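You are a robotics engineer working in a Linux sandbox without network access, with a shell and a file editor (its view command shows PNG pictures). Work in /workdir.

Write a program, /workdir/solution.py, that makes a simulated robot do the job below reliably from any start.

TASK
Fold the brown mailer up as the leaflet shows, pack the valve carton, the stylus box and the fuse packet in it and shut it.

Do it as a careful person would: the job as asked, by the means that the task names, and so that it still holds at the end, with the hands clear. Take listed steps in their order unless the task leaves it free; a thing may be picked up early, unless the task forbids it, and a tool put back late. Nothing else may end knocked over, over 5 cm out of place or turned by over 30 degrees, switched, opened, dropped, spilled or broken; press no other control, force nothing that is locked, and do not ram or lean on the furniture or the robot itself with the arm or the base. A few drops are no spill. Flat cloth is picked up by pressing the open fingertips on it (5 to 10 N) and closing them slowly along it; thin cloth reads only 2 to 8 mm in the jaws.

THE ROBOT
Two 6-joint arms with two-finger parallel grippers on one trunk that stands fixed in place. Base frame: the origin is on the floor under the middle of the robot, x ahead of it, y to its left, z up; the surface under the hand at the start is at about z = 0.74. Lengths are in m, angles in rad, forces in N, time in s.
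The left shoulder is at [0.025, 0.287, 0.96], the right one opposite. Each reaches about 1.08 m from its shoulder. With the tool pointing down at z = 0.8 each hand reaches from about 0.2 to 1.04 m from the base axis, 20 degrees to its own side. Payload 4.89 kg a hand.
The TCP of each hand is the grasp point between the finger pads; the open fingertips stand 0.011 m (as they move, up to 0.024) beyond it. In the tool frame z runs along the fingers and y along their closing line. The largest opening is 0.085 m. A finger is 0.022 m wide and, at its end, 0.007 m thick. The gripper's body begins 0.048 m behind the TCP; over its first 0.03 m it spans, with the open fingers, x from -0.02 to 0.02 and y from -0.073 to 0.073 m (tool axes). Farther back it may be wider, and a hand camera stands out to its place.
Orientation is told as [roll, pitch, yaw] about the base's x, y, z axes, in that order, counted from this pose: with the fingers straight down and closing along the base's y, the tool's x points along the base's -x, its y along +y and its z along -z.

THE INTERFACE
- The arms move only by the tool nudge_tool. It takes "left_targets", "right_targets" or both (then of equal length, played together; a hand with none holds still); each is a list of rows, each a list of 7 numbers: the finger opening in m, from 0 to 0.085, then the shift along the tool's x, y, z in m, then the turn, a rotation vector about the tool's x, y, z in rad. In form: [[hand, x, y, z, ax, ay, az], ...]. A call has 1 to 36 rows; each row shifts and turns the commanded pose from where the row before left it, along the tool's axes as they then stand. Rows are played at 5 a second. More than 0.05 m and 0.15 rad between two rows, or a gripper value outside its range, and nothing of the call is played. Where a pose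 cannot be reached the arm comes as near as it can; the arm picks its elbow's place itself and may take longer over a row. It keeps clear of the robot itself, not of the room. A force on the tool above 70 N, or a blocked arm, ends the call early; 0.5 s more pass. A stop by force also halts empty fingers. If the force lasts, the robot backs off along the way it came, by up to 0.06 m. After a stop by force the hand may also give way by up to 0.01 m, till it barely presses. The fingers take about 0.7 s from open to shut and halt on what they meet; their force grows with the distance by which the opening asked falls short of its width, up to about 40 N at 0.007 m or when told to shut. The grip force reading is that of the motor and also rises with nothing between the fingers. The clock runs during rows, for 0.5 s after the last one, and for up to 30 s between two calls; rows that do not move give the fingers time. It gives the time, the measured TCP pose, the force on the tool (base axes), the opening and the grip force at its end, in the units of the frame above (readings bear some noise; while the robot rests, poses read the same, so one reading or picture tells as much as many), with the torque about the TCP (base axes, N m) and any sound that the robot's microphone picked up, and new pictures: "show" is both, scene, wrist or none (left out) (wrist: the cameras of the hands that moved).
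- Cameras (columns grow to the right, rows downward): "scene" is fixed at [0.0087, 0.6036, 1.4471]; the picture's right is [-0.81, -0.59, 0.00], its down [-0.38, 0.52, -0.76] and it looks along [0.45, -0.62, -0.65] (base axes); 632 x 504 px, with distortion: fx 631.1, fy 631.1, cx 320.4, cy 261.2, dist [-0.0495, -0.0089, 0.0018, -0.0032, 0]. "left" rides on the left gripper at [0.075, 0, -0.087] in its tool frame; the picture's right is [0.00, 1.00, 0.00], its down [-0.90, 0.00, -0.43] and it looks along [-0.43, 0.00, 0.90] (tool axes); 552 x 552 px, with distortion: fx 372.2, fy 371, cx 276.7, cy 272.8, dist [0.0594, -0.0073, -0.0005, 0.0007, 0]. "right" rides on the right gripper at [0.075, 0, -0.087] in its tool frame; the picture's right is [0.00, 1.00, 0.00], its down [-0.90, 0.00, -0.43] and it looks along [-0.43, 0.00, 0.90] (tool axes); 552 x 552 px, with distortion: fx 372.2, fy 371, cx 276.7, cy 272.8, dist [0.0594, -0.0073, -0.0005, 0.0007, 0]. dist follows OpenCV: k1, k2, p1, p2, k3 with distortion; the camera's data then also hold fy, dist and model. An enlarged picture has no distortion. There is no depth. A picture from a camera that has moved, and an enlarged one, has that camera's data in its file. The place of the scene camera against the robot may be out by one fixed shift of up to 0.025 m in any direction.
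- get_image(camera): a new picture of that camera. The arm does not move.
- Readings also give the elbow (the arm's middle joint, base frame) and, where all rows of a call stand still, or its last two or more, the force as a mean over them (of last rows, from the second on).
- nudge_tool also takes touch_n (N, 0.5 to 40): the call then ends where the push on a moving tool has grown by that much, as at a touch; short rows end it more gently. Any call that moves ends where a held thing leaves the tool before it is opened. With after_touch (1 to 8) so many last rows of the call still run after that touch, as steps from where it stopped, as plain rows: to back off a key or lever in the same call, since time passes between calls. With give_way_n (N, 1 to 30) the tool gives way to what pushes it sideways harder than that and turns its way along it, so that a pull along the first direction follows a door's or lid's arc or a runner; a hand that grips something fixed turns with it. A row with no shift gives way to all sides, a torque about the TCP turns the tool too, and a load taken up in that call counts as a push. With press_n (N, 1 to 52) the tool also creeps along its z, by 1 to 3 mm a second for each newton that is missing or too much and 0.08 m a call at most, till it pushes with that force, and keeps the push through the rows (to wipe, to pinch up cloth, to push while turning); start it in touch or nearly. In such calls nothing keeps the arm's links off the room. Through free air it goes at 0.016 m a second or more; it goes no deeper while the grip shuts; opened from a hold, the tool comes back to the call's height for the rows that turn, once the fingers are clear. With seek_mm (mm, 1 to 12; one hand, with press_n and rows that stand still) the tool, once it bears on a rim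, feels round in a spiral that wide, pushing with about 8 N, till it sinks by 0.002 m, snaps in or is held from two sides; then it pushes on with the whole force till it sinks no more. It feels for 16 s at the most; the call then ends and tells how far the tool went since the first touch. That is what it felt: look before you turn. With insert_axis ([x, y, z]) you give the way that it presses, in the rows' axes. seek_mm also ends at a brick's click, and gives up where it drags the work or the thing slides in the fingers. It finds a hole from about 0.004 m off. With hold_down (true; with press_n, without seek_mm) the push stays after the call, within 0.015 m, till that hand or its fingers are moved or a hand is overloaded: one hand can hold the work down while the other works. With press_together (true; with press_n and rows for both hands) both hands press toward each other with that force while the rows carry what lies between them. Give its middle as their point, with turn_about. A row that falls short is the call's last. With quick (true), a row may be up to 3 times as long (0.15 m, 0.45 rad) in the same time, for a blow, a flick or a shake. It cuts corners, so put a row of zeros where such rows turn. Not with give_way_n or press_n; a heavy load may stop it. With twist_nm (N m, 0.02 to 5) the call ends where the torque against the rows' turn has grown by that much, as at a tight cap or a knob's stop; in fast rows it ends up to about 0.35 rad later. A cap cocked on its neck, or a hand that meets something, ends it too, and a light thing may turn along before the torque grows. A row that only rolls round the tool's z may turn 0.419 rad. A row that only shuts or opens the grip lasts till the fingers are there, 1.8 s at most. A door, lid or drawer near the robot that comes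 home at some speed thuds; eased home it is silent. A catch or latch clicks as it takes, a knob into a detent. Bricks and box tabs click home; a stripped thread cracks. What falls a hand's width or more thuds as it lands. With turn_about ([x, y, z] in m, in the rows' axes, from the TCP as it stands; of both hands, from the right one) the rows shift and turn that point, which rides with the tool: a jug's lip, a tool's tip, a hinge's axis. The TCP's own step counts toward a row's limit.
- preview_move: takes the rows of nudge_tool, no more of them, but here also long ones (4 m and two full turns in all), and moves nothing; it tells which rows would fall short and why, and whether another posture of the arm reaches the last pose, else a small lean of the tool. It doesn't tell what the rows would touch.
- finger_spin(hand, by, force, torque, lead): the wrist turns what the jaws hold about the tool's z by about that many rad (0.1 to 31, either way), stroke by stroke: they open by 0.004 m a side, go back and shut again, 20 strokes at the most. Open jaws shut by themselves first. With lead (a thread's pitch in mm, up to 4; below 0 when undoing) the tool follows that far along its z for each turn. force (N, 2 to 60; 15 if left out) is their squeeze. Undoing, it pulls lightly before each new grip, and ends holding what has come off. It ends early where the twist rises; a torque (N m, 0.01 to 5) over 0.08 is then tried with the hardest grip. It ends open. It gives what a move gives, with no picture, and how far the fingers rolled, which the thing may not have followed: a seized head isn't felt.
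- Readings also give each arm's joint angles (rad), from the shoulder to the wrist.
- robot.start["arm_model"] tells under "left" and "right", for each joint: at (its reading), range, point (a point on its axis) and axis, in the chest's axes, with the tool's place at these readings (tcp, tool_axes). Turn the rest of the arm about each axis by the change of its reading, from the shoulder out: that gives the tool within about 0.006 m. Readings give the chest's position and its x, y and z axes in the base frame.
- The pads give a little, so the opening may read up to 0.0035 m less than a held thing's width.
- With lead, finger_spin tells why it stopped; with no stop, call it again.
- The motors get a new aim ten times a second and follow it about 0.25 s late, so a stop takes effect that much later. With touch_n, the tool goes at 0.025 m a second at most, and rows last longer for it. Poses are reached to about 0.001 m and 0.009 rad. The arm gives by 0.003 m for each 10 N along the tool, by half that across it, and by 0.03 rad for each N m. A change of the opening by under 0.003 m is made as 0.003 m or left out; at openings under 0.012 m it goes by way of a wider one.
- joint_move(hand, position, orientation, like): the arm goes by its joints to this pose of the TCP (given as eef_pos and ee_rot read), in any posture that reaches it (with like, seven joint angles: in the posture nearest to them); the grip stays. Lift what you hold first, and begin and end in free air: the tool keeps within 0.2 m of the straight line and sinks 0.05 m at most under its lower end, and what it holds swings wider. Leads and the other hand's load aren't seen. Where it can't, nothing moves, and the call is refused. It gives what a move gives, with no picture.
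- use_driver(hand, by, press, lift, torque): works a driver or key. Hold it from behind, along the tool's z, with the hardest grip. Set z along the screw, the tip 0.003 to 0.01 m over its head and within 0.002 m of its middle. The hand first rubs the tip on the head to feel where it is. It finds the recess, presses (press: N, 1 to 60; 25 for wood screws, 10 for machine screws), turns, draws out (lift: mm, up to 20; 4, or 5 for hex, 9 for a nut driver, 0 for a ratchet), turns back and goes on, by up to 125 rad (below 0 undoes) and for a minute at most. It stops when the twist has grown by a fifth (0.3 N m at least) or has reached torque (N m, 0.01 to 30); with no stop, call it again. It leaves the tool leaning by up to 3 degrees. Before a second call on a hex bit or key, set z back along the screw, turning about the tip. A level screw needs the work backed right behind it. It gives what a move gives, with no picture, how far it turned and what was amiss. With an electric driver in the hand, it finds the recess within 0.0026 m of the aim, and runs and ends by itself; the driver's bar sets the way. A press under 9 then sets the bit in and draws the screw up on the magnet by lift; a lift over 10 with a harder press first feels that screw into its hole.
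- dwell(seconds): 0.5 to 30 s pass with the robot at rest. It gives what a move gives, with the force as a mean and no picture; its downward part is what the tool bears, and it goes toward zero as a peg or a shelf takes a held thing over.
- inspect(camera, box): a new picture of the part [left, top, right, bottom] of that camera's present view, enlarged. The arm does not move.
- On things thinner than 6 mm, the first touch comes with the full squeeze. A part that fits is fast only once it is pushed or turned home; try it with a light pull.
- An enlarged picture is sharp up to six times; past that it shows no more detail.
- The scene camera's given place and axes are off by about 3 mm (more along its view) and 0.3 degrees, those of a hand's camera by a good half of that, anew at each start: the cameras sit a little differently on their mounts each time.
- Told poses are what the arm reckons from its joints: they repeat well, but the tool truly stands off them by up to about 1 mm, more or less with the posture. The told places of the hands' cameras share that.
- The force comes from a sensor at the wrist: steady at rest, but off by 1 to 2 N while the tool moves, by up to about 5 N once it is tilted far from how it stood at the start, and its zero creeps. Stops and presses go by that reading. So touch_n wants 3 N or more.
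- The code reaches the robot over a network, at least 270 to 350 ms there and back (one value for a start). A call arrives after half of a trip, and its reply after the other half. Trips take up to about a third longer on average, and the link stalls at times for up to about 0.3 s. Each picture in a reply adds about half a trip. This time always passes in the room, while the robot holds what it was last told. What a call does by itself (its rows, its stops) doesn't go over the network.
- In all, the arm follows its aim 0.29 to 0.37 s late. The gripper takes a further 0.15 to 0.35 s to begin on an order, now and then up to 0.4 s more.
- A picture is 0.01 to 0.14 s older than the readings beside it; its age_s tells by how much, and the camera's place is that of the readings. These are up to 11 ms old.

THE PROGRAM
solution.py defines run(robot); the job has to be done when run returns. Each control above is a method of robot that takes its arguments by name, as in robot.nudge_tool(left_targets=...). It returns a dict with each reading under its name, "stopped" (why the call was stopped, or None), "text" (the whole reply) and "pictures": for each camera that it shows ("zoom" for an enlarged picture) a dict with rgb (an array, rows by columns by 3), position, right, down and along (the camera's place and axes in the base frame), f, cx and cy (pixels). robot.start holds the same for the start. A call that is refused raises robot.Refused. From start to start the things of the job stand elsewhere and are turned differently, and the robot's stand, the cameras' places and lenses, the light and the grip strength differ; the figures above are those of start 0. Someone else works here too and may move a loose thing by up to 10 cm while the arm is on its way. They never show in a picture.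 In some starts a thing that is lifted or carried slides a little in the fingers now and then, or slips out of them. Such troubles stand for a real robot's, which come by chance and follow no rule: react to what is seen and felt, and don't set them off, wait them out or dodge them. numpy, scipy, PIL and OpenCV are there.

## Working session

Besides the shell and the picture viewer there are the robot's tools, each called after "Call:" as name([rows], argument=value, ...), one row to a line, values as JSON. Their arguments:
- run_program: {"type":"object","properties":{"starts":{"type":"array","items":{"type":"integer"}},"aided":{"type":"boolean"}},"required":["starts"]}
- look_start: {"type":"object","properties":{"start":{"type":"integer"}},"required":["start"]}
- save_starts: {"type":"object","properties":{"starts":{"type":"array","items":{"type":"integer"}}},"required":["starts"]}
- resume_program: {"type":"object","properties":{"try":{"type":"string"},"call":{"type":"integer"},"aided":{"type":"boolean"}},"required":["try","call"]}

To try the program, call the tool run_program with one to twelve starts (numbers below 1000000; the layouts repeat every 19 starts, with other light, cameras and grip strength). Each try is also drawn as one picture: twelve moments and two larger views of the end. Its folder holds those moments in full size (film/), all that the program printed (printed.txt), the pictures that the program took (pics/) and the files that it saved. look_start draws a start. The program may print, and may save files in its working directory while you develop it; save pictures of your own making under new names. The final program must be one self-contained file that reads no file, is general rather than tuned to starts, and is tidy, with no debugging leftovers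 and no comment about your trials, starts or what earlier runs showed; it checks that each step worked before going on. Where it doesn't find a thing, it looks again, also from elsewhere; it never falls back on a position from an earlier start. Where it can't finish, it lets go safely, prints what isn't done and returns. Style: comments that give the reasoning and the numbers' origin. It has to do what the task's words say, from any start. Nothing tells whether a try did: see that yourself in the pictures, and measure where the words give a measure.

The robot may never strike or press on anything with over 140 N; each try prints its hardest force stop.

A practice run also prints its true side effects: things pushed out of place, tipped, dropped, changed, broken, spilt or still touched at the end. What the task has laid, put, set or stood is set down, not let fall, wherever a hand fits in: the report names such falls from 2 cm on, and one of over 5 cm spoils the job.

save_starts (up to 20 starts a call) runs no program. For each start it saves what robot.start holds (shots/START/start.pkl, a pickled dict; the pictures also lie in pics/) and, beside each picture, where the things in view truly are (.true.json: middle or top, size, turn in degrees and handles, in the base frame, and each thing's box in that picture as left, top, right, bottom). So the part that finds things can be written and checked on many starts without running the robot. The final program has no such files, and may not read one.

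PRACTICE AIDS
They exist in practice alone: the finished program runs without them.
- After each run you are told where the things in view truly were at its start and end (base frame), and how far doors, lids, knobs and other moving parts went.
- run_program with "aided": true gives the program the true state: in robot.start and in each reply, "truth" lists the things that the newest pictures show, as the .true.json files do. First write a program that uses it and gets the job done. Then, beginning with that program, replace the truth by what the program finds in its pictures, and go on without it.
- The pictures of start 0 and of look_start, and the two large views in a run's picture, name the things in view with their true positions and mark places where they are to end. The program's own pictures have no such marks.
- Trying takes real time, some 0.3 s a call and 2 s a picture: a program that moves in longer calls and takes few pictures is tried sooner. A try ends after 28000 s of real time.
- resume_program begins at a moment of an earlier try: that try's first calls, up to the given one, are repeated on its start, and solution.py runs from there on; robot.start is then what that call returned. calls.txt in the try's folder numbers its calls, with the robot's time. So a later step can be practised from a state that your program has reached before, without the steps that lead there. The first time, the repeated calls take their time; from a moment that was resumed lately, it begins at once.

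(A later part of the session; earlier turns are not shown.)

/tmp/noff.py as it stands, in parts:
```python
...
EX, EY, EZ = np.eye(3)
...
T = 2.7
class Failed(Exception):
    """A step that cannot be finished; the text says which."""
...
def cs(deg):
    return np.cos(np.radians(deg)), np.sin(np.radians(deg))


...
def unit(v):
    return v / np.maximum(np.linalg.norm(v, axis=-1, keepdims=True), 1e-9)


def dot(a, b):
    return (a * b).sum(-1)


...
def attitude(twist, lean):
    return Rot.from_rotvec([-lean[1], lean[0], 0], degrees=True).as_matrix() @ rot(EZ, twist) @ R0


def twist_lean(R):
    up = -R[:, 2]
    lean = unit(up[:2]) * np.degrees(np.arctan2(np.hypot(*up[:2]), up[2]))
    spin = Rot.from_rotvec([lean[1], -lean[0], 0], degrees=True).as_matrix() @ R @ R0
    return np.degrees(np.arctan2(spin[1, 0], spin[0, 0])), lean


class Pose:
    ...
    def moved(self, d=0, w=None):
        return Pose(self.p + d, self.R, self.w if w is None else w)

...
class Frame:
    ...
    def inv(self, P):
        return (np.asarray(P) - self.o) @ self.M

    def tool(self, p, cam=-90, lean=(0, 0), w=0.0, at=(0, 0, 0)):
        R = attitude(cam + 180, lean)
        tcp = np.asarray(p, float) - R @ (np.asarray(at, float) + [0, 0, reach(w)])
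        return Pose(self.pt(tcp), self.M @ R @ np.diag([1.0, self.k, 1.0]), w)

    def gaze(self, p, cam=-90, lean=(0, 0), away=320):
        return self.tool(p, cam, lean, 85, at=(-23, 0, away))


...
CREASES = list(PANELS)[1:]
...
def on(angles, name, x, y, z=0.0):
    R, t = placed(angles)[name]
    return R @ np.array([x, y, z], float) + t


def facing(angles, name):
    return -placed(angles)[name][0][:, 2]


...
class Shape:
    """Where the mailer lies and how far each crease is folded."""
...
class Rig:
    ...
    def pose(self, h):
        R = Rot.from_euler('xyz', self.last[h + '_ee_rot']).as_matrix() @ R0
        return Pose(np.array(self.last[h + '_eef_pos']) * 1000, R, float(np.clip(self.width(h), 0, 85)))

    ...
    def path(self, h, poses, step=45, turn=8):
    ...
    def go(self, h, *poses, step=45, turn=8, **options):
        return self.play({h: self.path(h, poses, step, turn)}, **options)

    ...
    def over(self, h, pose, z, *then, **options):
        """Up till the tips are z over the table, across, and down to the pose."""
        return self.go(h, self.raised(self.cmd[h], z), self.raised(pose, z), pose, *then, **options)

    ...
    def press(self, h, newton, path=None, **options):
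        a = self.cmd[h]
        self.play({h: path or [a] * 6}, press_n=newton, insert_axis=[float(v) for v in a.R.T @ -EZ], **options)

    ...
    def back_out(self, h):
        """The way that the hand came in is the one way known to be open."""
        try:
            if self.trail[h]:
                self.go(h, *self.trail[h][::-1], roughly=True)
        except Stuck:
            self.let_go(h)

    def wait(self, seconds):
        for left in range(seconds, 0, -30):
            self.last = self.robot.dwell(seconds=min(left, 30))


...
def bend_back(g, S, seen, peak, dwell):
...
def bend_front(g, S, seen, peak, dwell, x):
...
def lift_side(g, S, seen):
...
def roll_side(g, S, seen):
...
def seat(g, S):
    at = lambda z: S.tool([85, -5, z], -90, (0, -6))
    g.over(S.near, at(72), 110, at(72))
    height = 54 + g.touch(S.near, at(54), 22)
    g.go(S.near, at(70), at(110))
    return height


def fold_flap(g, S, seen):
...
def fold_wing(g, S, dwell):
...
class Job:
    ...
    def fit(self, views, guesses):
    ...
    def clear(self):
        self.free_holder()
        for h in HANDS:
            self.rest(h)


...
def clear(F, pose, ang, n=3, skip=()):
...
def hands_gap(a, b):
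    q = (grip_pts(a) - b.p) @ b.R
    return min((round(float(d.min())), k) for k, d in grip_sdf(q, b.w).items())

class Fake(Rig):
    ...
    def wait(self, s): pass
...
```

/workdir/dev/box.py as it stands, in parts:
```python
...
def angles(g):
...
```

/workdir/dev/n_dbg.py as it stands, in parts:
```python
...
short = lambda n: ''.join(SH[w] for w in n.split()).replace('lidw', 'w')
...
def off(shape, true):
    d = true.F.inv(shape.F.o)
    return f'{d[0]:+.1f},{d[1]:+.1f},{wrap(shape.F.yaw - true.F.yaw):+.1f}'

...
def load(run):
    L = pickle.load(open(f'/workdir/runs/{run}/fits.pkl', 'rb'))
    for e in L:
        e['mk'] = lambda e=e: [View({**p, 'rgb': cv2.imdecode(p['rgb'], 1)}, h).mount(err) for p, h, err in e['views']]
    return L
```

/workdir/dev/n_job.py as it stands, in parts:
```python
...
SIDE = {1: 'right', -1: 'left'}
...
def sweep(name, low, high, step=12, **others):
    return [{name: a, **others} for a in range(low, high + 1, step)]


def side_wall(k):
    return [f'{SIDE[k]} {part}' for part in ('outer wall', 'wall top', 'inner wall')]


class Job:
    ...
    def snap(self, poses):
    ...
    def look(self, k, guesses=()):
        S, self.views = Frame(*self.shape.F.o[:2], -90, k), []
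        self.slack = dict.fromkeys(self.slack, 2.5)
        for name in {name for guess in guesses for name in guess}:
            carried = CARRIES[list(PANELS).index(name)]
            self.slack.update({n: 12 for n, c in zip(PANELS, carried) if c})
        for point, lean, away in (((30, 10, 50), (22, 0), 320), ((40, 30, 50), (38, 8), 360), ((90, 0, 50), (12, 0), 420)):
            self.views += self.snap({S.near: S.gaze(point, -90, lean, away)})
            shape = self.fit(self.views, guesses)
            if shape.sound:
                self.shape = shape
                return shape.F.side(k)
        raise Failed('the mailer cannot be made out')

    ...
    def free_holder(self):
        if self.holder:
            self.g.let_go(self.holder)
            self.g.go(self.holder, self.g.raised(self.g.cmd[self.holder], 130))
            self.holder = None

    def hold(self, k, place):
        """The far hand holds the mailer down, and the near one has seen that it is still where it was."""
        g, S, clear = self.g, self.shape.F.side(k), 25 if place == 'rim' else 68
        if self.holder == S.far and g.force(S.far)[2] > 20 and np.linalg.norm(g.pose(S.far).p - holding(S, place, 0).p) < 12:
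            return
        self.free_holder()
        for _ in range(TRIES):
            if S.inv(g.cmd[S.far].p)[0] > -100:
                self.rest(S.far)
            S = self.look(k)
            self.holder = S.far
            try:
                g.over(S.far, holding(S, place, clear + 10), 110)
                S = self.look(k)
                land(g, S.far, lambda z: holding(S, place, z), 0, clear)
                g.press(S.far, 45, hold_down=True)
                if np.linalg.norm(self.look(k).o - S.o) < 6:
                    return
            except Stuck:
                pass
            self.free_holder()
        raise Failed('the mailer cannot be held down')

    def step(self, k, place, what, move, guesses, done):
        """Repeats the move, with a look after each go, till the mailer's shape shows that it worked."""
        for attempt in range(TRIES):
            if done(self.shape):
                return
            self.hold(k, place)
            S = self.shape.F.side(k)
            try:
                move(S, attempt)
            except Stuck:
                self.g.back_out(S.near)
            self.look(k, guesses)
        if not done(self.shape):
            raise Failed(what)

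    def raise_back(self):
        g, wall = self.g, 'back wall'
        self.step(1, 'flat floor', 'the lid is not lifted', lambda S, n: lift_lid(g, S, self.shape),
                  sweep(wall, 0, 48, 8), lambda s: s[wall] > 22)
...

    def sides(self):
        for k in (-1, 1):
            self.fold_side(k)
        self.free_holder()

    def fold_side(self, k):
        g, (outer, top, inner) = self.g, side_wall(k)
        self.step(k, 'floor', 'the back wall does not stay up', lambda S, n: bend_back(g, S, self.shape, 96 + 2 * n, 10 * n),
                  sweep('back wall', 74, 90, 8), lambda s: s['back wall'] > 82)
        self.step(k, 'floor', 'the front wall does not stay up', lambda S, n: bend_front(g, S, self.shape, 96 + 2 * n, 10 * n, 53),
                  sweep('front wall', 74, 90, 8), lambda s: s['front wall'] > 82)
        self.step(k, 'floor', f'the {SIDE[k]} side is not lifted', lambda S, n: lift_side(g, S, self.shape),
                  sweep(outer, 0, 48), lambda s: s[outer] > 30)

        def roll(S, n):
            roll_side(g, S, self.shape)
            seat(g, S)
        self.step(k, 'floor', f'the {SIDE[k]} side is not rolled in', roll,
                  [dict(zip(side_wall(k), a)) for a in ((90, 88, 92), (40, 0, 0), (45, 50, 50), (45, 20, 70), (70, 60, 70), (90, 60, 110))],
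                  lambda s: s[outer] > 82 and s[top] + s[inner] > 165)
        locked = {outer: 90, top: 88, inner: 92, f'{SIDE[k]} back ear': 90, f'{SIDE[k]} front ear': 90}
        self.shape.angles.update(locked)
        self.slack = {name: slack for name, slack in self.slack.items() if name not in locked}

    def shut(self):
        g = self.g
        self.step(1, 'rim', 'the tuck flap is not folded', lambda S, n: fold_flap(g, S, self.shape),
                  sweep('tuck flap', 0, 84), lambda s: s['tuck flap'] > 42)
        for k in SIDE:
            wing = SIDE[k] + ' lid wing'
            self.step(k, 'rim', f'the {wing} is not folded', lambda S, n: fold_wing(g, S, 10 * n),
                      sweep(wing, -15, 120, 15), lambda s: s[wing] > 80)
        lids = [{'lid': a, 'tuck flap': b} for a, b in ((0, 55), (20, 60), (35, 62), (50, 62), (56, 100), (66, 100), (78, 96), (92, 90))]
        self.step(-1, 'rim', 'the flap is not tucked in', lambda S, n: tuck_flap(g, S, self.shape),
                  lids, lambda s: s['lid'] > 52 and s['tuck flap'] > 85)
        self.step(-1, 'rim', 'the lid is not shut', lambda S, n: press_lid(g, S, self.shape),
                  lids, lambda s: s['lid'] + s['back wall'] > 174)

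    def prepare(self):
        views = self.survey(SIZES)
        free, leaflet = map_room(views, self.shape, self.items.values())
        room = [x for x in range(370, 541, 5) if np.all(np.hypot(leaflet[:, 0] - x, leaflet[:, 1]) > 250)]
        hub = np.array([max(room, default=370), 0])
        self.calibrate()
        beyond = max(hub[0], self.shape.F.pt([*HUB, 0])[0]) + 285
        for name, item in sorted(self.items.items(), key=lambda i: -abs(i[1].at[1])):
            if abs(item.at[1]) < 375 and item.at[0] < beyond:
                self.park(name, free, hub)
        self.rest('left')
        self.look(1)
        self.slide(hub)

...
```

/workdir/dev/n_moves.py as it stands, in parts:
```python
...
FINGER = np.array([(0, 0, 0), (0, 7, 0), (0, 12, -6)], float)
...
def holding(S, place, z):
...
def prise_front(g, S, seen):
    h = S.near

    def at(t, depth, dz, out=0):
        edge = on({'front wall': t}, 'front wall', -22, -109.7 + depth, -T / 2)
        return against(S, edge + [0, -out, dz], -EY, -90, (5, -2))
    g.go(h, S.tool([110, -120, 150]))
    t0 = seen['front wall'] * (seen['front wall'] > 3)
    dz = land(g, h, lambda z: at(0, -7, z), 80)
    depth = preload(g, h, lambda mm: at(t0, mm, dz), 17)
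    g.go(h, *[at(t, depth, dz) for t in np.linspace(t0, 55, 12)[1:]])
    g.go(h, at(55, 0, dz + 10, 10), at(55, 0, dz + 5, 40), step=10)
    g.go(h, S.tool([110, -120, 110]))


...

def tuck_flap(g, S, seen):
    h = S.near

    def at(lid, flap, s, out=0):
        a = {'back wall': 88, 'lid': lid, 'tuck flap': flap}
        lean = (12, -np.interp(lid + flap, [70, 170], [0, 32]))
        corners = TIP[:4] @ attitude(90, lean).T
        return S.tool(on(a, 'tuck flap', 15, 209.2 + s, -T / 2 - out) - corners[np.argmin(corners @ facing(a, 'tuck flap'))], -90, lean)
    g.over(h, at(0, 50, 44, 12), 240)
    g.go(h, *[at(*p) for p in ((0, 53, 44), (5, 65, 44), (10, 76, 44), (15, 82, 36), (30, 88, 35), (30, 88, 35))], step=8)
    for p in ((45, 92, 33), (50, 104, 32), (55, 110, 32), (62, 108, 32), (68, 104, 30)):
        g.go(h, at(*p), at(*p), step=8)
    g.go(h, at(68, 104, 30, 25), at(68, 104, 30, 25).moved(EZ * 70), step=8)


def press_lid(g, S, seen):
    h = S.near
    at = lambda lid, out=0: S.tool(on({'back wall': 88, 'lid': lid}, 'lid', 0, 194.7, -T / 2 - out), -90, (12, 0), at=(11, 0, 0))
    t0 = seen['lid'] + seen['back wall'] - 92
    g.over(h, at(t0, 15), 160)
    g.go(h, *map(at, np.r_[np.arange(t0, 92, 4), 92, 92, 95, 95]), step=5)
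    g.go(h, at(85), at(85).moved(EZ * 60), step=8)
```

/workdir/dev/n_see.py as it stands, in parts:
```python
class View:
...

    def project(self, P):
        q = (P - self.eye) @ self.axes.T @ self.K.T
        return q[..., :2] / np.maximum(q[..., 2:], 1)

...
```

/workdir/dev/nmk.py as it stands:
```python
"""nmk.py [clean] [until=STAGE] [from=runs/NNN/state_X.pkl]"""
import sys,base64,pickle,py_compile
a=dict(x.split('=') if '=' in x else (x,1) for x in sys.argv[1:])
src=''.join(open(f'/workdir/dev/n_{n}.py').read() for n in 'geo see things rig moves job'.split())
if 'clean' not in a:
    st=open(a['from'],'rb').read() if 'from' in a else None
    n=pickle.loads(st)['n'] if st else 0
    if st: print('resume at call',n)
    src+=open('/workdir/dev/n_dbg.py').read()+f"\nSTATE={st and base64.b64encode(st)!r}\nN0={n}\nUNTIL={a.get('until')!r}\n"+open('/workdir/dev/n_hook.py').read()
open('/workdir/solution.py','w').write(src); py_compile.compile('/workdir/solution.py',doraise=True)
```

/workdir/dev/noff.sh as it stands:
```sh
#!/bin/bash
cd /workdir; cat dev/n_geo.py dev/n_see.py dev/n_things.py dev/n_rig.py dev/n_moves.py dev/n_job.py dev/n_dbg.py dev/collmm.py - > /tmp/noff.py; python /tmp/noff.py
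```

View /tmp/a.png

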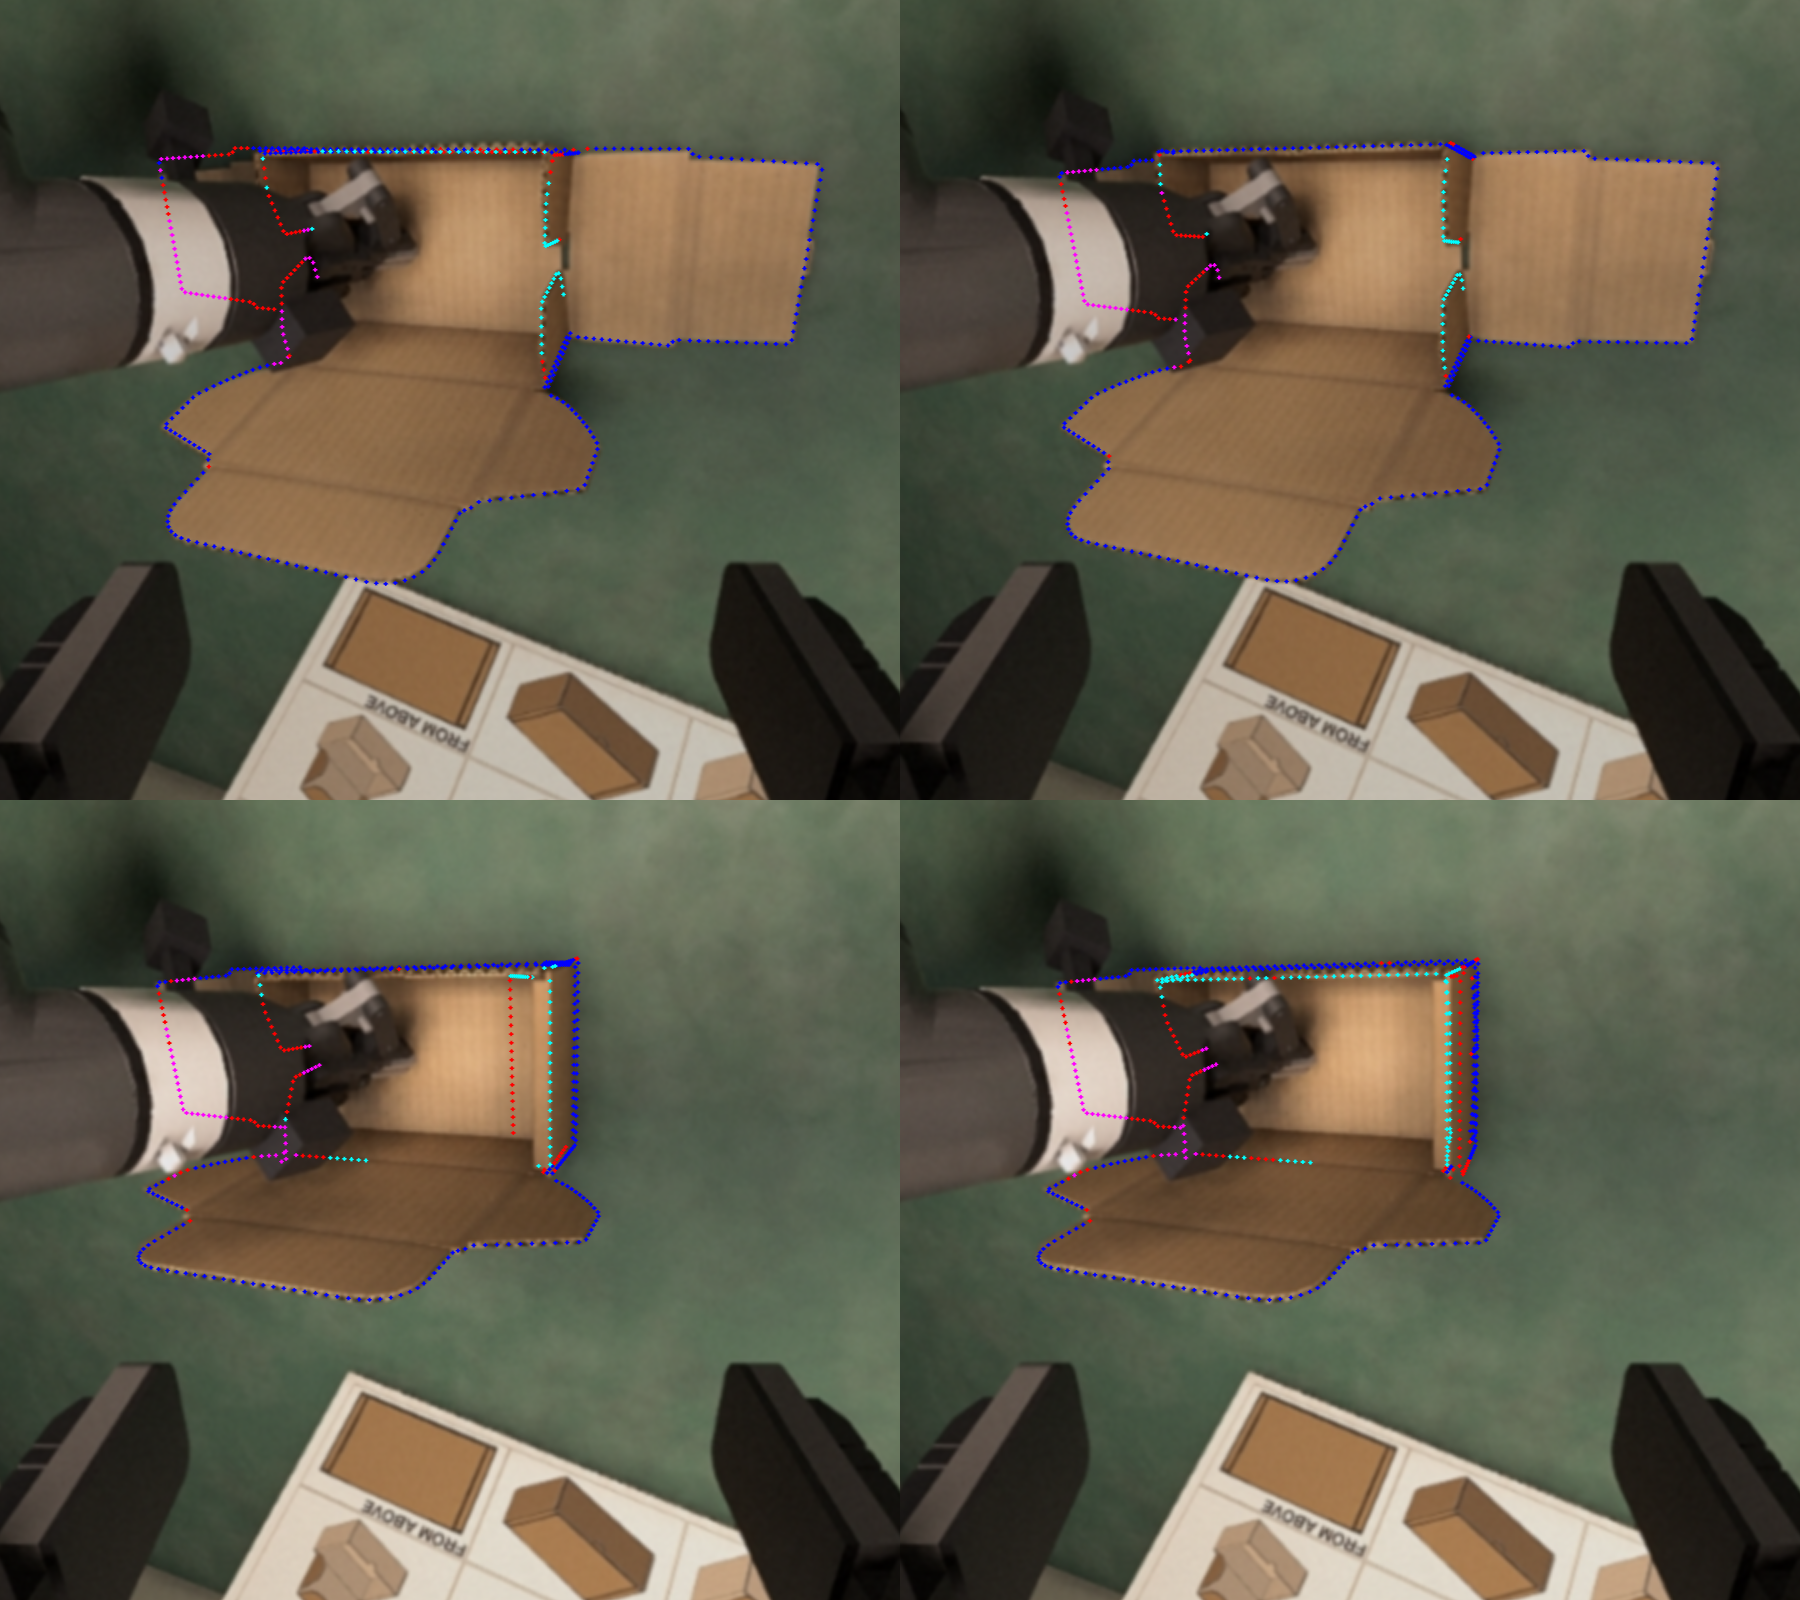

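```bash
cd /workdir; python - <<'E'
import sys; sys.path.insert(0,'/workdir/dev'); from ed import sub
sub('see', """    beside = unit(ray + across * length[:, None] * 0.008)
""", """    rays = unit(ray + across * length[:, None] * np.array([0.008, -0.002])[:, None, None])
""")
sub('see', """    hit = np.full(len(P), np.inf)
""", """    hit = np.full((2, len(P)), np.inf)
""")
sub('see', "rate = beside @ Ri", "rate = rays @ Ri")
sub('see', "np.where(rate < 0, at, 0).max(1), np.where(rate > 0, at, np.inf).min(1)", "np.where(rate < 0, at, 0).max(-1), np.where(rate > 0, at, np.inf).min(-1)")
sub('see', """    keep = (hit > length + 10) & (np.abs(px - 275.5) < 268).all(1)
""", """    sight = ray / length[:, None]
    oblique = (np.abs(dot(np.cross(out, face), sight)) < 0.97) & ((dot(face, sight) < -0.06) | (dot(out, sight) < -0.5))
    keep = (hit[0] > length + 10) & (hit[1] > length - 10) & oblique & (np.abs(px - 275.5) < 268).all(1)
""")
sub('see', "np.isinf(hit)[keep]", "np.isinf(hit[0])[keep]")
E
cat > /tmp/ev.py <<'E'
class J(Job):
    def __init__(s): s.error={}
def evaluate(run,lo=0,hi=1e9,show=True):
    out=[]
    for e in load(run):
        if not lo<=e['n']<=hi or not e['true']: continue
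        j=J(); j.shape=Shape(Frame(*e['prior'][0]),e['prior'][1]); j.slack=e['slack']; v=e['mk']()
        r=j.fit(v,e['guesses']); t=Shape(Frame(*e['true'][0]),e['true'][1]); f=Shape(Frame(*e['fit'][0]),e['fit'][1])
        print(e['n'],e['cur'],v[0].hand[0],off(r,t),'was',off(f,t),int(r.found.sum()),int(r.missed.sum()),' '.join(f'{short(k)}={r[k]:.0f}({t[k]:.0f})' for k in e['fresh'] if k in CREASES and abs(r[k]-t[k])>3))
E
(cat /tmp/ev.py; echo "evaluate('050_start21',143,320)") | dev/noff.sh
```

```text
143 bend_front r +0.4,+1.8,+0.3 was +0.4,+1.4,+0.3 339 36 
146 - r +0.2,+1.4,+0.2 was +0.2,+1.2,+0.3 345 30 
148 - r +0.4,+1.7,+0.3 was +0.4,+1.6,+0.3 259 29 Rfe=-10(-13)
153 land r +0.3,+1.2,+0.4 was +0.3,+1.0,+0.4 257 46 
158 fold_ear r +0.1,+1.5,+0.2 was +0.2,+1.1,+0.4 299 38 
163 fold_ear r +0.5,+1.7,+0.3 was +0.6,+0.5,+0.6 278 34 f=87(84)
166 - l +0.5,-1.8,-0.2 was +0.1,-4.1,-0.7 326 15 Rbe=90(93)
168 - l +0.4,-1.9,-0.2 was +0.1,-4.3,-0.9 272 51 Rbe=90(93)
172 land l +0.3,-2.0,-0.3 was -0.0,-4.5,-1.0 260 45 
177 fold_ear l +0.0,-1.8,-0.2 was -0.4,-4.1,-0.9 290 45 Lbe=97(92)
182 fold_ear l +0.2,-2.2,-0.3 was -0.8,-6.4,-1.5 303 43 Lfe=96(92) Lbe=96(92)
187 bend_back l -0.2,-1.9,-0.2 was -0.9,-6.5,-1.6 303 59 Rbe=87(93) Lfe=98(92) Lbe=98(92)
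195 lift_side l -0.3,-1.5,-0.3 was -1.5,-6.3,-1.5 300 59 Rbe=97(93) Lfe=97(92) Lbe=97(92)
214 seat l -0.1,-2.1,-0.2 was -0.4,-3.0,+0.1 290 50 Rfe=90(87) Rbe=97(93) Lin=110(92) Lfe=98(89) Ltop=62(88) Lbe=97(89)
232 seat l +0.1,-2.3,-0.1 was -0.6,-2.7,+0.0 259 94 f=84(89) Rfe=90(87) Rbe=96(93) Lin=96(89) Lfe=100(89) Lout=83(90) Lbe=97(89)
250 seat l -0.1,-2.0,-0.1 was -0.5,-2.7,+0.1 282 48 f=84(89) Rfe=90(87) Rbe=96(93) Lin=111(88) Lfe=99(89) Ltop=58(92) Lbe=97(89)
253 - r +0.3,+1.3,+0.1 was +0.3,+0.9,+0.2 351 17 Ltop=88(92) Lin=92(88)
255 - r +0.6,+1.6,+0.1 was +0.6,+1.3,+0.2 290 26 Ltop=88(92) Lin=92(88)
259 land r +0.5,+1.5,+0.2 was +0.6,+1.2,+0.2 284 20 Lin=92(88) Ltop=88(92) Rbe=96(93)
267 lift_side r +1.0,+1.5,+0.3 was +1.1,+1.1,+0.4 287 28 Lin=92(88) Ltop=88(92) Rbe=97(93) Lw=3(0)
285 seat r +0.6,+1.2,+0.4 was +0.7,+0.6,+0.3 200 37 Lin=92(88) Ltop=88(92) Rin=110(88) Rbe=97(89)
303 seat r -0.1,+1.4,+0.2 was +0.6,+0.7,+0.2 230 34 Lin=92(88) Ltop=88(92) Rbe=97(89)
318 - l +1.3,-1.1,-0.2 was +1.0,-1.6,+0.1 327 19 Ltop=88(91) Rtop=88(92) Lin=92(88)
```

```bash
cd /workdir; python - <<'E'
import sys; sys.path.insert(0,'/workdir/dev'); from ed import sub
s=open('dev/n_moves.py').read(); s=s[:s.index('def tuck_flap')]+'''def tuck_flap(g, S, seen):
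    h, w = S.near, 50

    def at(lid, flap, s, out=0):
        a = {'back wall': 90, 'lid': lid, 'tuck flap': flap}
        c, sin = cs(max(flap, 100))
        lean = (6, min(15, 90 - lid - np.degrees(np.arcsin((min(s, 32) * sin + T / 2 * (1 - c)) / w))))
        profile = FINGER @ attitude(180, lean).T
        P = on(a, 'tuck flap', 22, 209.2 + s, -T / 2 - out) - profile[np.argmin(profile @ facing(a, 'tuck flap'))]
        return S.tool(P, 0, lean, w, at=(0, w / 2, 0))
    lid, flap = seen['lid'] + seen['back wall'] - 90, min(seen['tuck flap'], 70)
    bent = np.clip(lid + 2, 33, 50)
    g.over(h, at(lid, flap - 5, 44, 12), 250)
    g.go(h, *[at(lid + (bent - lid) * u, *p) for u, p in ((0, (flap, 44)), (0.2, (76, 43)), (0.5, (88, 38)), (0.8, (101, 33)), (1, (113, 30)))], step=6)
    g.go(h, *[at(*p) for p in ((bent, 114, 30), (45 + bent / 10, 114, 30), (55, 114, 30), (59, 113, 30), (63, 111, 30), (67, 107, 29))], step=4)
    press_lid(g, S, 67)


def press_lid(g, S, start, dwell=15):
    h, w = S.near, 50

    def at(lid, out=0):
        y = np.interp(lid - start, [0, 6, 14], [160, 175, 184])
        return S.tool(on({'back wall': 90, 'lid': lid}, 'lid', 22, y, -T / 2 - out), 0, (6, np.interp(lid, [67, 80], [-12, 3])), w, at=(0, -w / 2, 0))
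    g.go(h, *map(at, np.r_[np.arange(start, 92, 3), 92, 94, 94]), step=5)
    g.wait(dwell)
    g.go(h, at(85), at(85).moved(EZ * 60), step=8)
'''
open('dev/n_moves.py','w').write(s)
E
dev/noff.sh <<'E'
S=Frame(466,-3,-90)
H=holding(S,'rim',0)
base={'back wall':90,'front wall':90,'left lid wing':92,'right lid wing':92}
for k in ('left','right'): base.update({k+' outer wall':90,k+' wall top':90,k+' inner wall':90,k+' back ear':90,k+' front ear':90})
for start in ((0,55),(43,61)):
  g=Fake(S); g.cmd['right']=S.gaze((30,10,50),-90,(22,0),320)
  tuck_flap(g,S,{'back wall':90,'lid':start[0],'tuck flap':start[1]})
  tr=g.trail['right']
  for i,p in enumerate(tr):
    A=S.inv(p.tips+p.R[:,1]*25); B=S.inv(p.tips-p.R[:,1]*25)
    if B[2]>230 or i%2: continue
    Lb=np.degrees(np.arctan2(B[2]-59.5,B[1]-51.5))-90+np.degrees(1.35/np.hypot(B[2]-59.5,B[1]-51.5))
    c=[x for x in clear(S,p,{**base,'lid':max(Lb,0),'tuck flap':100},5) if x[0]<12 and x[1] not in('tuck flap',)]
    print(i,np.round(A),np.round(B),'LB',round(Lb),np.round(twist_lean(S.M.T@p.R)[1]),c)
  print(min(hands_gap(p,H) for p in tr[::2]))
E
```

```text
14 [ 22.  33. 196.] [ 21.  81. 183.] LB -13 [ 6. 15.] []
16 [ 22.  26. 188.] [ 21.  75. 175.] LB -11 [ 6. 15.] []
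18 [ 22.  19. 181.] [ 21.  67. 168.] LB -7 [ 6. 15.] []
20 [ 22.  10. 174.] [ 21.  59. 162.] LB -3 [ 6. 15.] [(5.7, 'lid', 'tip')]
22 [ 22.   2. 168.] [ 21.  50. 155.] LB 2 [ 6. 15.] [(0.0, 'lid', 'tip')]
24 [ 22.  -5. 161.] [ 21.  43. 148.] LB 6 [ 6. 15.] [(-0.2, 'lid', 'tip')]
26 [ 22. -11. 151.] [ 21.  37. 138.] LB 11 [ 6. 15.] [(-0.1, 'lid', 'tip')]
28 [ 22. -15. 142.] [ 21.  33. 130.] LB 16 [ 6. 15.] [(-0.3, 'lid', 'tip')]
30 [ 22. -18. 134.] [ 21.  30. 121.] LB 20 [ 6. 15.] [(-0.5, 'lid', 'tip')]
32 [ 22. -20. 124.] [ 21.  28. 111.] LB 26 [ 6. 15.] [(-0.6, 'lid', 'tip')]
34 [ 22. -20. 119.] [ 21.  28. 106.] LB 28 [ 6. 15.] [(-0.1, 'lid', 'tip')]
36 [ 22. -25. 112.] [ 21.  24. 101.] LB 35 [ 6. 12.] [(-0.2, 'lid', 'tip')]
38 [ 22. -29. 105.] [22. 20. 97.] LB 41 [6. 9.] [(-0.7, 'lid', 'tip')]
40 [ 22. -33.  98.] [22. 17. 93.] LB 48 [6. 6.] [(-0.5, 'lid', 'tip')]
42 [ 22. -36.  91.] [22. 14. 90.] LB 53 [6. 1.] [(-0.5, 'lid', 'tip')]
44 [ 22. -38.  84.] [22. 12. 87.] LB 57 [ 6. -3.] [(-0.8, 'lid', 'tip')]
46 [ 22. -40.  78.] [22.  9. 85.] LB 61 [ 6. -7.] [(-0.5, 'lid', 'tip')]
48 [ 22. -43.  72.] [23.  6. 82.] LB 65 [  6. -11.] [(0.3, 'lid', 'tip'), (9.1, 'front wall', 'tip')]
50 [ 21. -43.  70.] [22.  6. 80.] LB 67 [  6. -12.] [(0.1, 'lid', 'tip'), (6.8, 'front wall', 'tip')]
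52 [ 22. -52.  73.] [22. -2. 81.] LB 70 [ 6. -9.] [(-0.3, 'lid', 'tip'), (11.1, 'front wall', 'tip')]
54 [ 22. -60.  76.] [ 22. -11.  80.] LB 73 [ 6. -5.] [(-0.6, 'lid', 'tip')]
56 [ 22. -69.  76.] [ 22. -19.  75.] LB 79 [6. 2.] [(-1.0, 'lid', 'tip')]
58 [ 22. -72.  70.] [ 22. -22.  67.] LB 85 [6. 3.] [(-0.9, 'lid', 'tip')]
60 [ 22. -73.  62.] [ 22. -23.  60.] LB 91 [6. 3.] [(-1.4, 'lid', 'tip')]
62 [ 22. -73.  58.] [ 22. -23.  56.] LB -266 [6. 3.] []
64 [ 22. -72.  64.] [ 22. -23.  62.] LB 89 [6. 3.] [(-1.3, 'lid', 'tip')]
66 [ 22. -72.  77.] [ 22. -22.  75.] LB 79 [6. 3.] [(-0.6, 'lid', 'tip')]
68 [ 22. -72.  92.] [ 22. -22.  90.] LB 69 [6. 3.] [(-0.7, 'lid', 'tip')]
70 [ 22. -72. 107.] [ 22. -22. 105.] LB 59 [6. 3.] [(0.1, 'lid', 'tip')]
72 [ 22. -72. 122.] [ 22. -22. 120.] LB 52 [6. 3.] [(-0.1, 'lid', 'tip')]
(40, 'plug')
14 [ 22. -62. 177.] [ 22. -12. 172.] LB 30 [6. 6.] []
16 [ 22. -61. 133.] [ 22. -11. 129.] LB 43 [6. 6.] [(-0.5, 'lid', 'tip')]
18 [ 22. -59. 123.] [ 22. -10. 118.] LB 47 [6. 6.] [(-0.8, 'lid', 'tip')]
20 [ 22. -55. 112.] [ 22.  -5. 107.] LB 51 [6. 5.] [(-0.0, 'lid', 'tip')]
22 [ 22. -47. 107.] [ 22.   3. 103.] LB 49 [6. 5.] [(-0.7, 'lid', 'tip')]
24 [ 22. -38. 104.] [ 22.  12. 100.] LB 46 [6. 4.] [(-0.7, 'lid', 'tip')]
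26 [ 22. -31. 103.] [22. 18. 95.] LB 45 [6. 9.] [(-0.8, 'lid', 'tip')]
28 [ 22. -32.  99.] [22. 17. 93.] LB 47 [6. 7.] [(-0.5, 'lid', 'tip')]
30 [ 22. -36.  92.] [22. 14. 90.] LB 52 [6. 2.] [(-0.5, 'lid', 'tip')]
32 [ 22. -38.  84.] [22. 12. 87.] LB 57 [ 6. -3.] [(-0.8, 'lid', 'tip')]
34 [ 22. -40.  78.] [22.  9. 85.] LB 61 [ 6. -7.] [(-0.5, 'lid', 'tip')]
36 [ 22. -43.  72.] [23.  6. 82.] LB 65 [  6. -11.] [(0.3, 'lid', 'tip'), (9.1, 'front wall', 'tip')]
38 [ 21. -43.  70.] [22.  6. 80.] LB 67 [  6. -12.] [(0.1, 'lid', 'tip'), (6.8, 'front wall', 'tip')]
40 [ 22. -52.  73.] [22. -2. 81.] LB 70 [ 6. -9.] [(-0.3, 'lid', 'tip'), (11.1, 'front wall', 'tip')]
42 [ 22. -60.  76.] [ 22. -11.  80.] LB 73 [ 6. -5.] [(-0.6, 'lid', 'tip')]
44 [ 22. -69.  76.] [ 22. -19.  75.] LB 79 [6. 2.] [(-1.0, 'lid', 'tip')]
46 [ 22. -72.  70.] [ 22. -22.  67.] LB 85 [6. 3.] [(-0.9, 'lid', 'tip')]
48 [ 22. -73.  62.] [ 22. -23.  60.] LB 91 [6. 3.] [(-1.4, 'lid', 'tip')]
50 [ 22. -73.  58.] [ 22. -23.  56.] LB -266 [6. 3.] []
52 [ 22. -72.  64.] [ 22. -23.  62.] LB 89 [6. 3.] [(-1.3, 'lid', 'tip')]
54 [ 22. -72.  77.] [ 22. -22.  75.] LB 79 [6. 3.] [(-0.6, 'lid', 'tip')]
56 [ 22. -72.  92.] [ 22. -22.  90.] LB 69 [6. 3.] [(-0.7, 'lid', 'tip')]
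58 [ 22. -72. 107.] [ 22. -22. 105.] LB 59 [6. 3.] [(0.1, 'lid', 'tip')]
60 [ 22. -72. 122.] [ 22. -22. 120.] LB 52 [6. 3.] [(-0.1, 'lid', 'tip')]
(40, 'plug')
```

```bash
cd /workdir; python - <<'E'
import sys; sys.path.insert(0,'/workdir/dev'); from ed import sub
sub('moves', """        c, sin = cs(max(flap, 100))
        lean = (6, min(15, 90 - lid - np.degrees(np.arcsin((min(s, 32) * sin + T / 2 * (1 - c)) / w))))
""", """        off_lid = s * cs(flap)[1] + T / 2 * (1 - cs(flap)[0])
        lean = (6, min(15, 90 - lid - np.degrees(np.arcsin(off_lid / w))))
""")
sub('see', """    def project(self, P):""", """    def without(self, hand):
        \"\"\"Blanks out the other hand: balls along its axis, from the fingers to the wrist.\"\"\"
        for back, radius in ((-10, 20), (20, 35), (70, 66), (120, 55), (170, 50), (220, 55), (270, 65)):
            ball = hand.p - hand.R[:, 2] * back
            depth = (ball - self.eye) @ self.axes[2]
            if depth > 2 * radius:
                cv2.circle(self.kind, np.int32(self.project(ball)).tolist(), int(radius * self.K[0, 0] / depth), (0, 0), -1)
        return self

    def project(self, P):""")
sub('job', "self.views += self.snap({S.near: S.gaze(point, -90, lean, away)})", "self.views.append(self.snap({S.near: S.gaze(point, -90, lean, away)})[0].without(self.g.pose(S.far)))")
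sub('job', "g.press(S.far, 45,", "g.press(S.far, 36,")
sub('moves', "at(t0, mm, dz), 17)", "at(t0, mm, dz), 16)")
sub('job', """            if done(self.shape):
                return
            self.hold(k, place)
""", """            self.hold(k, place)
""")
sub('job', """            self.look(k, guesses)
        if not done(self.shape):
            raise Failed(what)
""", """                self.look(k, guesses)
                continue
            self.look(k, guesses)
            if done(self.shape):
                return
        raise Failed(what)
""")
sub('job', """                self.g.back_out(S.near)
                self.look(k, guesses)
                continue
""", """                self.g.back_out(S.near)
""")
sub('job', "    def sides(self):", '''    def sides(self):
        g = self.g
        self.step(-1, 'floor', 'the back wall does not stay up', lambda S, n: bend_back(g, S, self.shape, 96 + 3 * n, 10 * n),
                  sweep('back wall', 74, 90, 8), lambda s: s['back wall'] > 82)
        self.step(-1, 'floor', 'the front wall does not stay up', lambda S, n: bend_front(g, S, self.shape, 96 + 3 * n, 10 * n, 53),
                  sweep('front wall', 74, 90, 8), lambda s: s['front wall'] > 82)
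        for k in (-1, 1):
            self.fold_side(k)
        self.free_holder()

    def fold_side(self, k):
        g, (outer, top, inner), heights = self.g, side_wall(k), [np.inf]
        self.step(k, 'floor', f'the {SIDE[k]} side is not lifted', lambda S, n: lift_side(g, S, self.shape),
                  sweep(outer, 0, 48), lambda s: s[outer] > 30)

        def roll(S, n):
            roll_side(g, S, self.shape)
            heights.append(seat(g, S))
        self.step(k, 'floor', f'the {SIDE[k]} side is not rolled in', roll,
                  [dict(zip(side_wall(k), a)) for a in ((90, 90, 90), (40, 0, 0), (45, 50, 50), (45, 20, 70), (60, 60, 70))],
                  lambda s: s[outer] > 75 and heights[-1] < 64)
        locked = dict.fromkeys(side_wall(k) + [f'{SIDE[k]} back ear', f'{SIDE[k]} front ear'], 90)
        self.shape.angles.update(locked)
        self.slack = {name: slack for name, slack in self.slack.items() if name not in locked}

    def shut(self):
        g = self.g
        self.step(1, 'rim', 'the tuck flap is not folded', lambda S, n: fold_flap(g, S, self.shape),
                  sweep('tuck flap', 0, 84), lambda s: s['tuck flap'] > 42)
        for k in SIDE:
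            wing = SIDE[k] + ' lid wing'
            self.step(k, 'rim', f'the {wing} is not folded', lambda S, n: fold_wing(g, S, 4 * n),
                      sweep(wing, -15, 120, 15), lambda s: s[wing] > 86)

        def close(S, n):
            if self.shape['lid'] < 62:
                return tuck_flap(g, S, self.shape)
            g.go(S.near, S.tool([22, -45, 170], 0, w=50))
            press_lid(g, S, min(self.shape['lid'], 80) - 4, 40)
        self.step(-1, 'rim', 'the lid is not shut', close,
                  [{'lid': a, 'tuck flap': b} for a, b in ((0, 55), (20, 60), (35, 62), (50, 62), (66, 100), (78, 96), (91, 90))],
                  lambda s: s['lid'] + s['back wall'] > 175)

''', "    def prepare(self):")
E
sed -n '/def step/,/def raise_back/p' dev/n_job.py; python dev/nmk.py from=runs/050_start21/state_shut.pkl
```

```text
    def step(self, k, place, what, move, guesses, done):
        """Repeats the move, with a look after each go, till the mailer's shape shows that it worked."""
        for attempt in range(TRIES):
            self.hold(k, place)
            S = self.shape.F.side(k)
            try:
                move(S, attempt)
            except Stuck:
                self.g.back_out(S.near)
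            self.look(k, guesses)
            if done(self.shape):
                return
        raise Failed(what)

    def raise_back(self):
resume at call 356
```

Call:
resume_program(try="050_start21", call=356, aided=true)

```text
start 21: the program ran to its end; ended at 1317 s after 43 calls; force stops 1, the hardest at 70 N; side effects: none; picture: runs/051_start21/film.png
truly, at the start (base frame, m): brown mailer middle [0.479, -0.013, 0.741], turned -82.0 degrees; valve carton middle [0.555, 0.313, 0.752], turned 87.0 degrees; brown mailer inside top [0.483, -0.012, 0.743], turned -82.0 degrees; stylus box middle [0.491, -0.282, 0.749], turned 95.0 degrees; fuse packet middle [0.405, -0.304, 0.748], turned -68.0 degrees; brown mailer left back ear middle [0.542, 0.105, 0.741], turned to 0.0 degrees (shut 90.0, open 0.0); brown mailer left lid wing middle [0.623, 0.108, 0.741], turned to 0.0 degrees (shut 90.0, open 0.0); brown mailer right inner wall middle [0.506, -0.192, 0.741], turned to -0.0 degrees (shut 90.0, open 0.0); brown mailer left outer wall middle [0.462, 0.103, 0.741], turned to -0.0 degrees (shut 90.0, open 0.0); brown mailer left wall top middle [0.457, 0.135, 0.741], turned to -0.0 degrees (shut 90.0, open 0.0); brown mailer left inner wall middle [0.453, 0.166, 0.741], turned to -0.0 degrees (shut 90.0, open 0.0); brown mailer back wall middle [0.559, -0.001, 0.741], turned to -0.0 degrees (shut 90.0, open 0.0); brown mailer right wall top middle [0.501, -0.161, 0.741], turned to -0.0 degrees (shut 90.0, open 0.0); brown mailer lid middle [0.637, 0.011, 0.741], turned to -0.0 degrees (shut 90.0, open 0.0); brown mailer left front ear middle [0.385, 0.082, 0.741], turned to -0.0 degrees (shut 90.0, open 0.0); brown mailer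 right back ear middle [0.573, -0.107, 0.741], turned to 0.0 degrees (shut 90.0, open 0.0)
truly, at the end (base frame, m): brown mailer left wall top middle [0.478, 0.081, 0.799], turned to 91.0 degrees (shut 90.0, open 0.0); brown mailer right wall top middle [0.489, -0.089, 0.799], turned to 92.3 degrees (shut 90.0, open 0.0); brown mailer left outer wall middle [0.478, 0.084, 0.771], turned to 89.5 degrees (shut 90.0, open 0.0); brown mailer left lid wing middle [0.48, 0.072, 0.776], turned to 91.2 degrees (shut 90.0, open 0.0); brown mailer left inner wall middle [0.479, 0.077, 0.771], turned to 88.3 degrees (shut 90.0, open 0.0); brown mailer right outer wall middle [0.49, -0.092, 0.771], turned to 89.5 degrees (shut 90.0, open 0.0); brown mailer right lid wing middle [0.49, -0.08, 0.776], turned to 91.8 degrees (shut 90.0, open 0.0); brown mailer right inner wall middle [0.489, -0.085, 0.771], turned to 87.0 degrees (shut 90.0, open 0.0); brown mailer lid middle [0.484, -0.004, 0.797], turned to 91.4 degrees (shut 90.0, open 0.0); brown mailer front wall middle [0.432, -0.007, 0.77], turned to 89.3 degrees (shut 90.0, open 0.0); brown mailer tuck flap middle [0.435, -0.007, 0.77], turned to 88.2 degrees (shut 90.0, open 0.0); brown mailer back wall middle [0.535, -0.001, 0.771], turned to 91.1 degrees (shut 90.0, open 0.0)
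truly, parts that move: brown mailer left back ear turns from 90 (shut) to 0 (open) degrees: 0 at the start, -13.3 to 162 on the way, 89.4 at the end; brown mailer left lid wing turns from 90 (shut) to 0 (open) degrees: 0 at the start, -1.5 to 172 on the way, 91.2 at the end; brown mailer right inner wall turns from 90 (shut) to 0 (open) degrees: -0 at the start, -0 to 109.5 on the way, 87 at the end; brown mailer left outer wall turns from 90 (shut) to 0 (open) degrees: -0 at the start, -0.1 to 90.5 on the way, 89.5 at the end; brown mailer left wall top turns from 90 (shut) to 0 (open) degrees: -0 at the start, -1.3 to 91.6 on the way, 91 at the end; brown mailer left inner wall turns from 90 (shut) to 0 (open) degrees: -0 at the start, -0 to 104.7 on the way, 88.3 at the end; brown mailer back wall turns from 90 (shut) to 0 (open) degrees: -0 at the start, -0 to 92.7 on the way, 91.1 at the end; brown mailer right wall top turns from 90 (shut) to 0 (open) degrees: -0 at the start, -0 to 98.5 on the way, 92.3 at the end
done 395
```

```bash
cd /workdir; cat runs/051_start21/log.txt; grep "tuck_flap\|press_lid" runs/051_start21/trace.txt | sed 's/Lout=[0-9]* //;s/Rout=[0-9]* //;s/Ltop=[0-9]* //;s/Rtop=[0-9]* //;s/Rin=[0-9]* //;s/Lin=[0-9]* //'
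```

```text
[356] == shut t=1158 [482.  -3. -87.]
[357]             r err -0.6,+1.7,+0.2 278/21 Rtop=88(92) Rin=92(87)
[359] -           r err -0.4,+2.0,+0.2 277/24 Lin=92(88) Rtop=88(92)
[363] land        r err -0.1,+1.6,+0.2 245/36 Lin=92(88) Rtop=88(92)
[370] fold_flap   r err -0.2,+1.4,-0.1 301/23 tuck=62(55) Lin=92(88) Rtop=88(92)
[374] fold_wing   r err -0.4,+1.7,+0.2 333/30 tuck=61(55) Lin=92(88) Rw=93(92)
[377] -           l err +0.5,-0.7,-0.1 370/20 Lin=92(88) Rtop=88(92) Rin=92(87)
[379] -           l err +0.7,-0.9,-0.1 342/23 Rtop=88(92) Rin=92(87)
[383] land        l err +0.4,-1.4,+0.2 326/26 Rtop=88(92) Rin=92(87)
[387] fold_wing   l err +0.4,-1.2,+0.4 346/23 Lw=95(91) Rtop=88(92) Rin=92(87)
[391]   (left tool) ['left']
[395] press_lid   l err +0.2,-1.1,-0.1 240/12 lid=121(91) tuck=90(88) Rtop=88(92) Rin=92(87)
[395] DONE
[388] tuck_flap l [-24  68 209] F[ 0 -1  0] w50 Lw=91 Rbe=90 Rfe=90 Rw=92 b=89 f=90 tuck=55 |+0.5,-1.4,+0.3
[389] tuck_flap l [-24   8 133] F[ 1 -2  4] w50 Lw=91 Rbe=90 Rfe=90 Rw=92 b=91 lid=29 tuck=110 |+0.6,-1.5,+0.2
[390] tuck_flap l [-25 -24  97] F[1 4 1] w52 Lw=91 Rbe=90 Rfe=90 Rw=92 f=90 lid=63 tuck=106 |+0.7,-1.5,+0.1
[391] press_lid l [-25 -33  99] F[0 0 0] w50 Lw=91 Rbe=90 Rfe=90 Rw=92 f=89 lid=69 tuck=104 |+0.7,-1.1,-0.0
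[392] press_lid l [-24 -47  80] F[1 1 4] w50 Lfe=89 Rbe=90 Rfe=90 Rw=92 f=89 lid=91 tuck=88 |+0.7,-0.9,-0.1
[394] press_lid l [-25 -46 149] F[ 0 -1  0] w50 Rbe=90 Rfe=90 Rw=92 b=91 f=89 lid=91 tuck=88 |+0.7,-1.1,-0.4
[395] press_lid l [-155   -2  356] F[1 0 0] w85 Lw=91 Rbe=90 Rfe=90 Rw=92 b=91 f=89 lid=91 tuck=88 |+0.7,-1.3,-0.3
```

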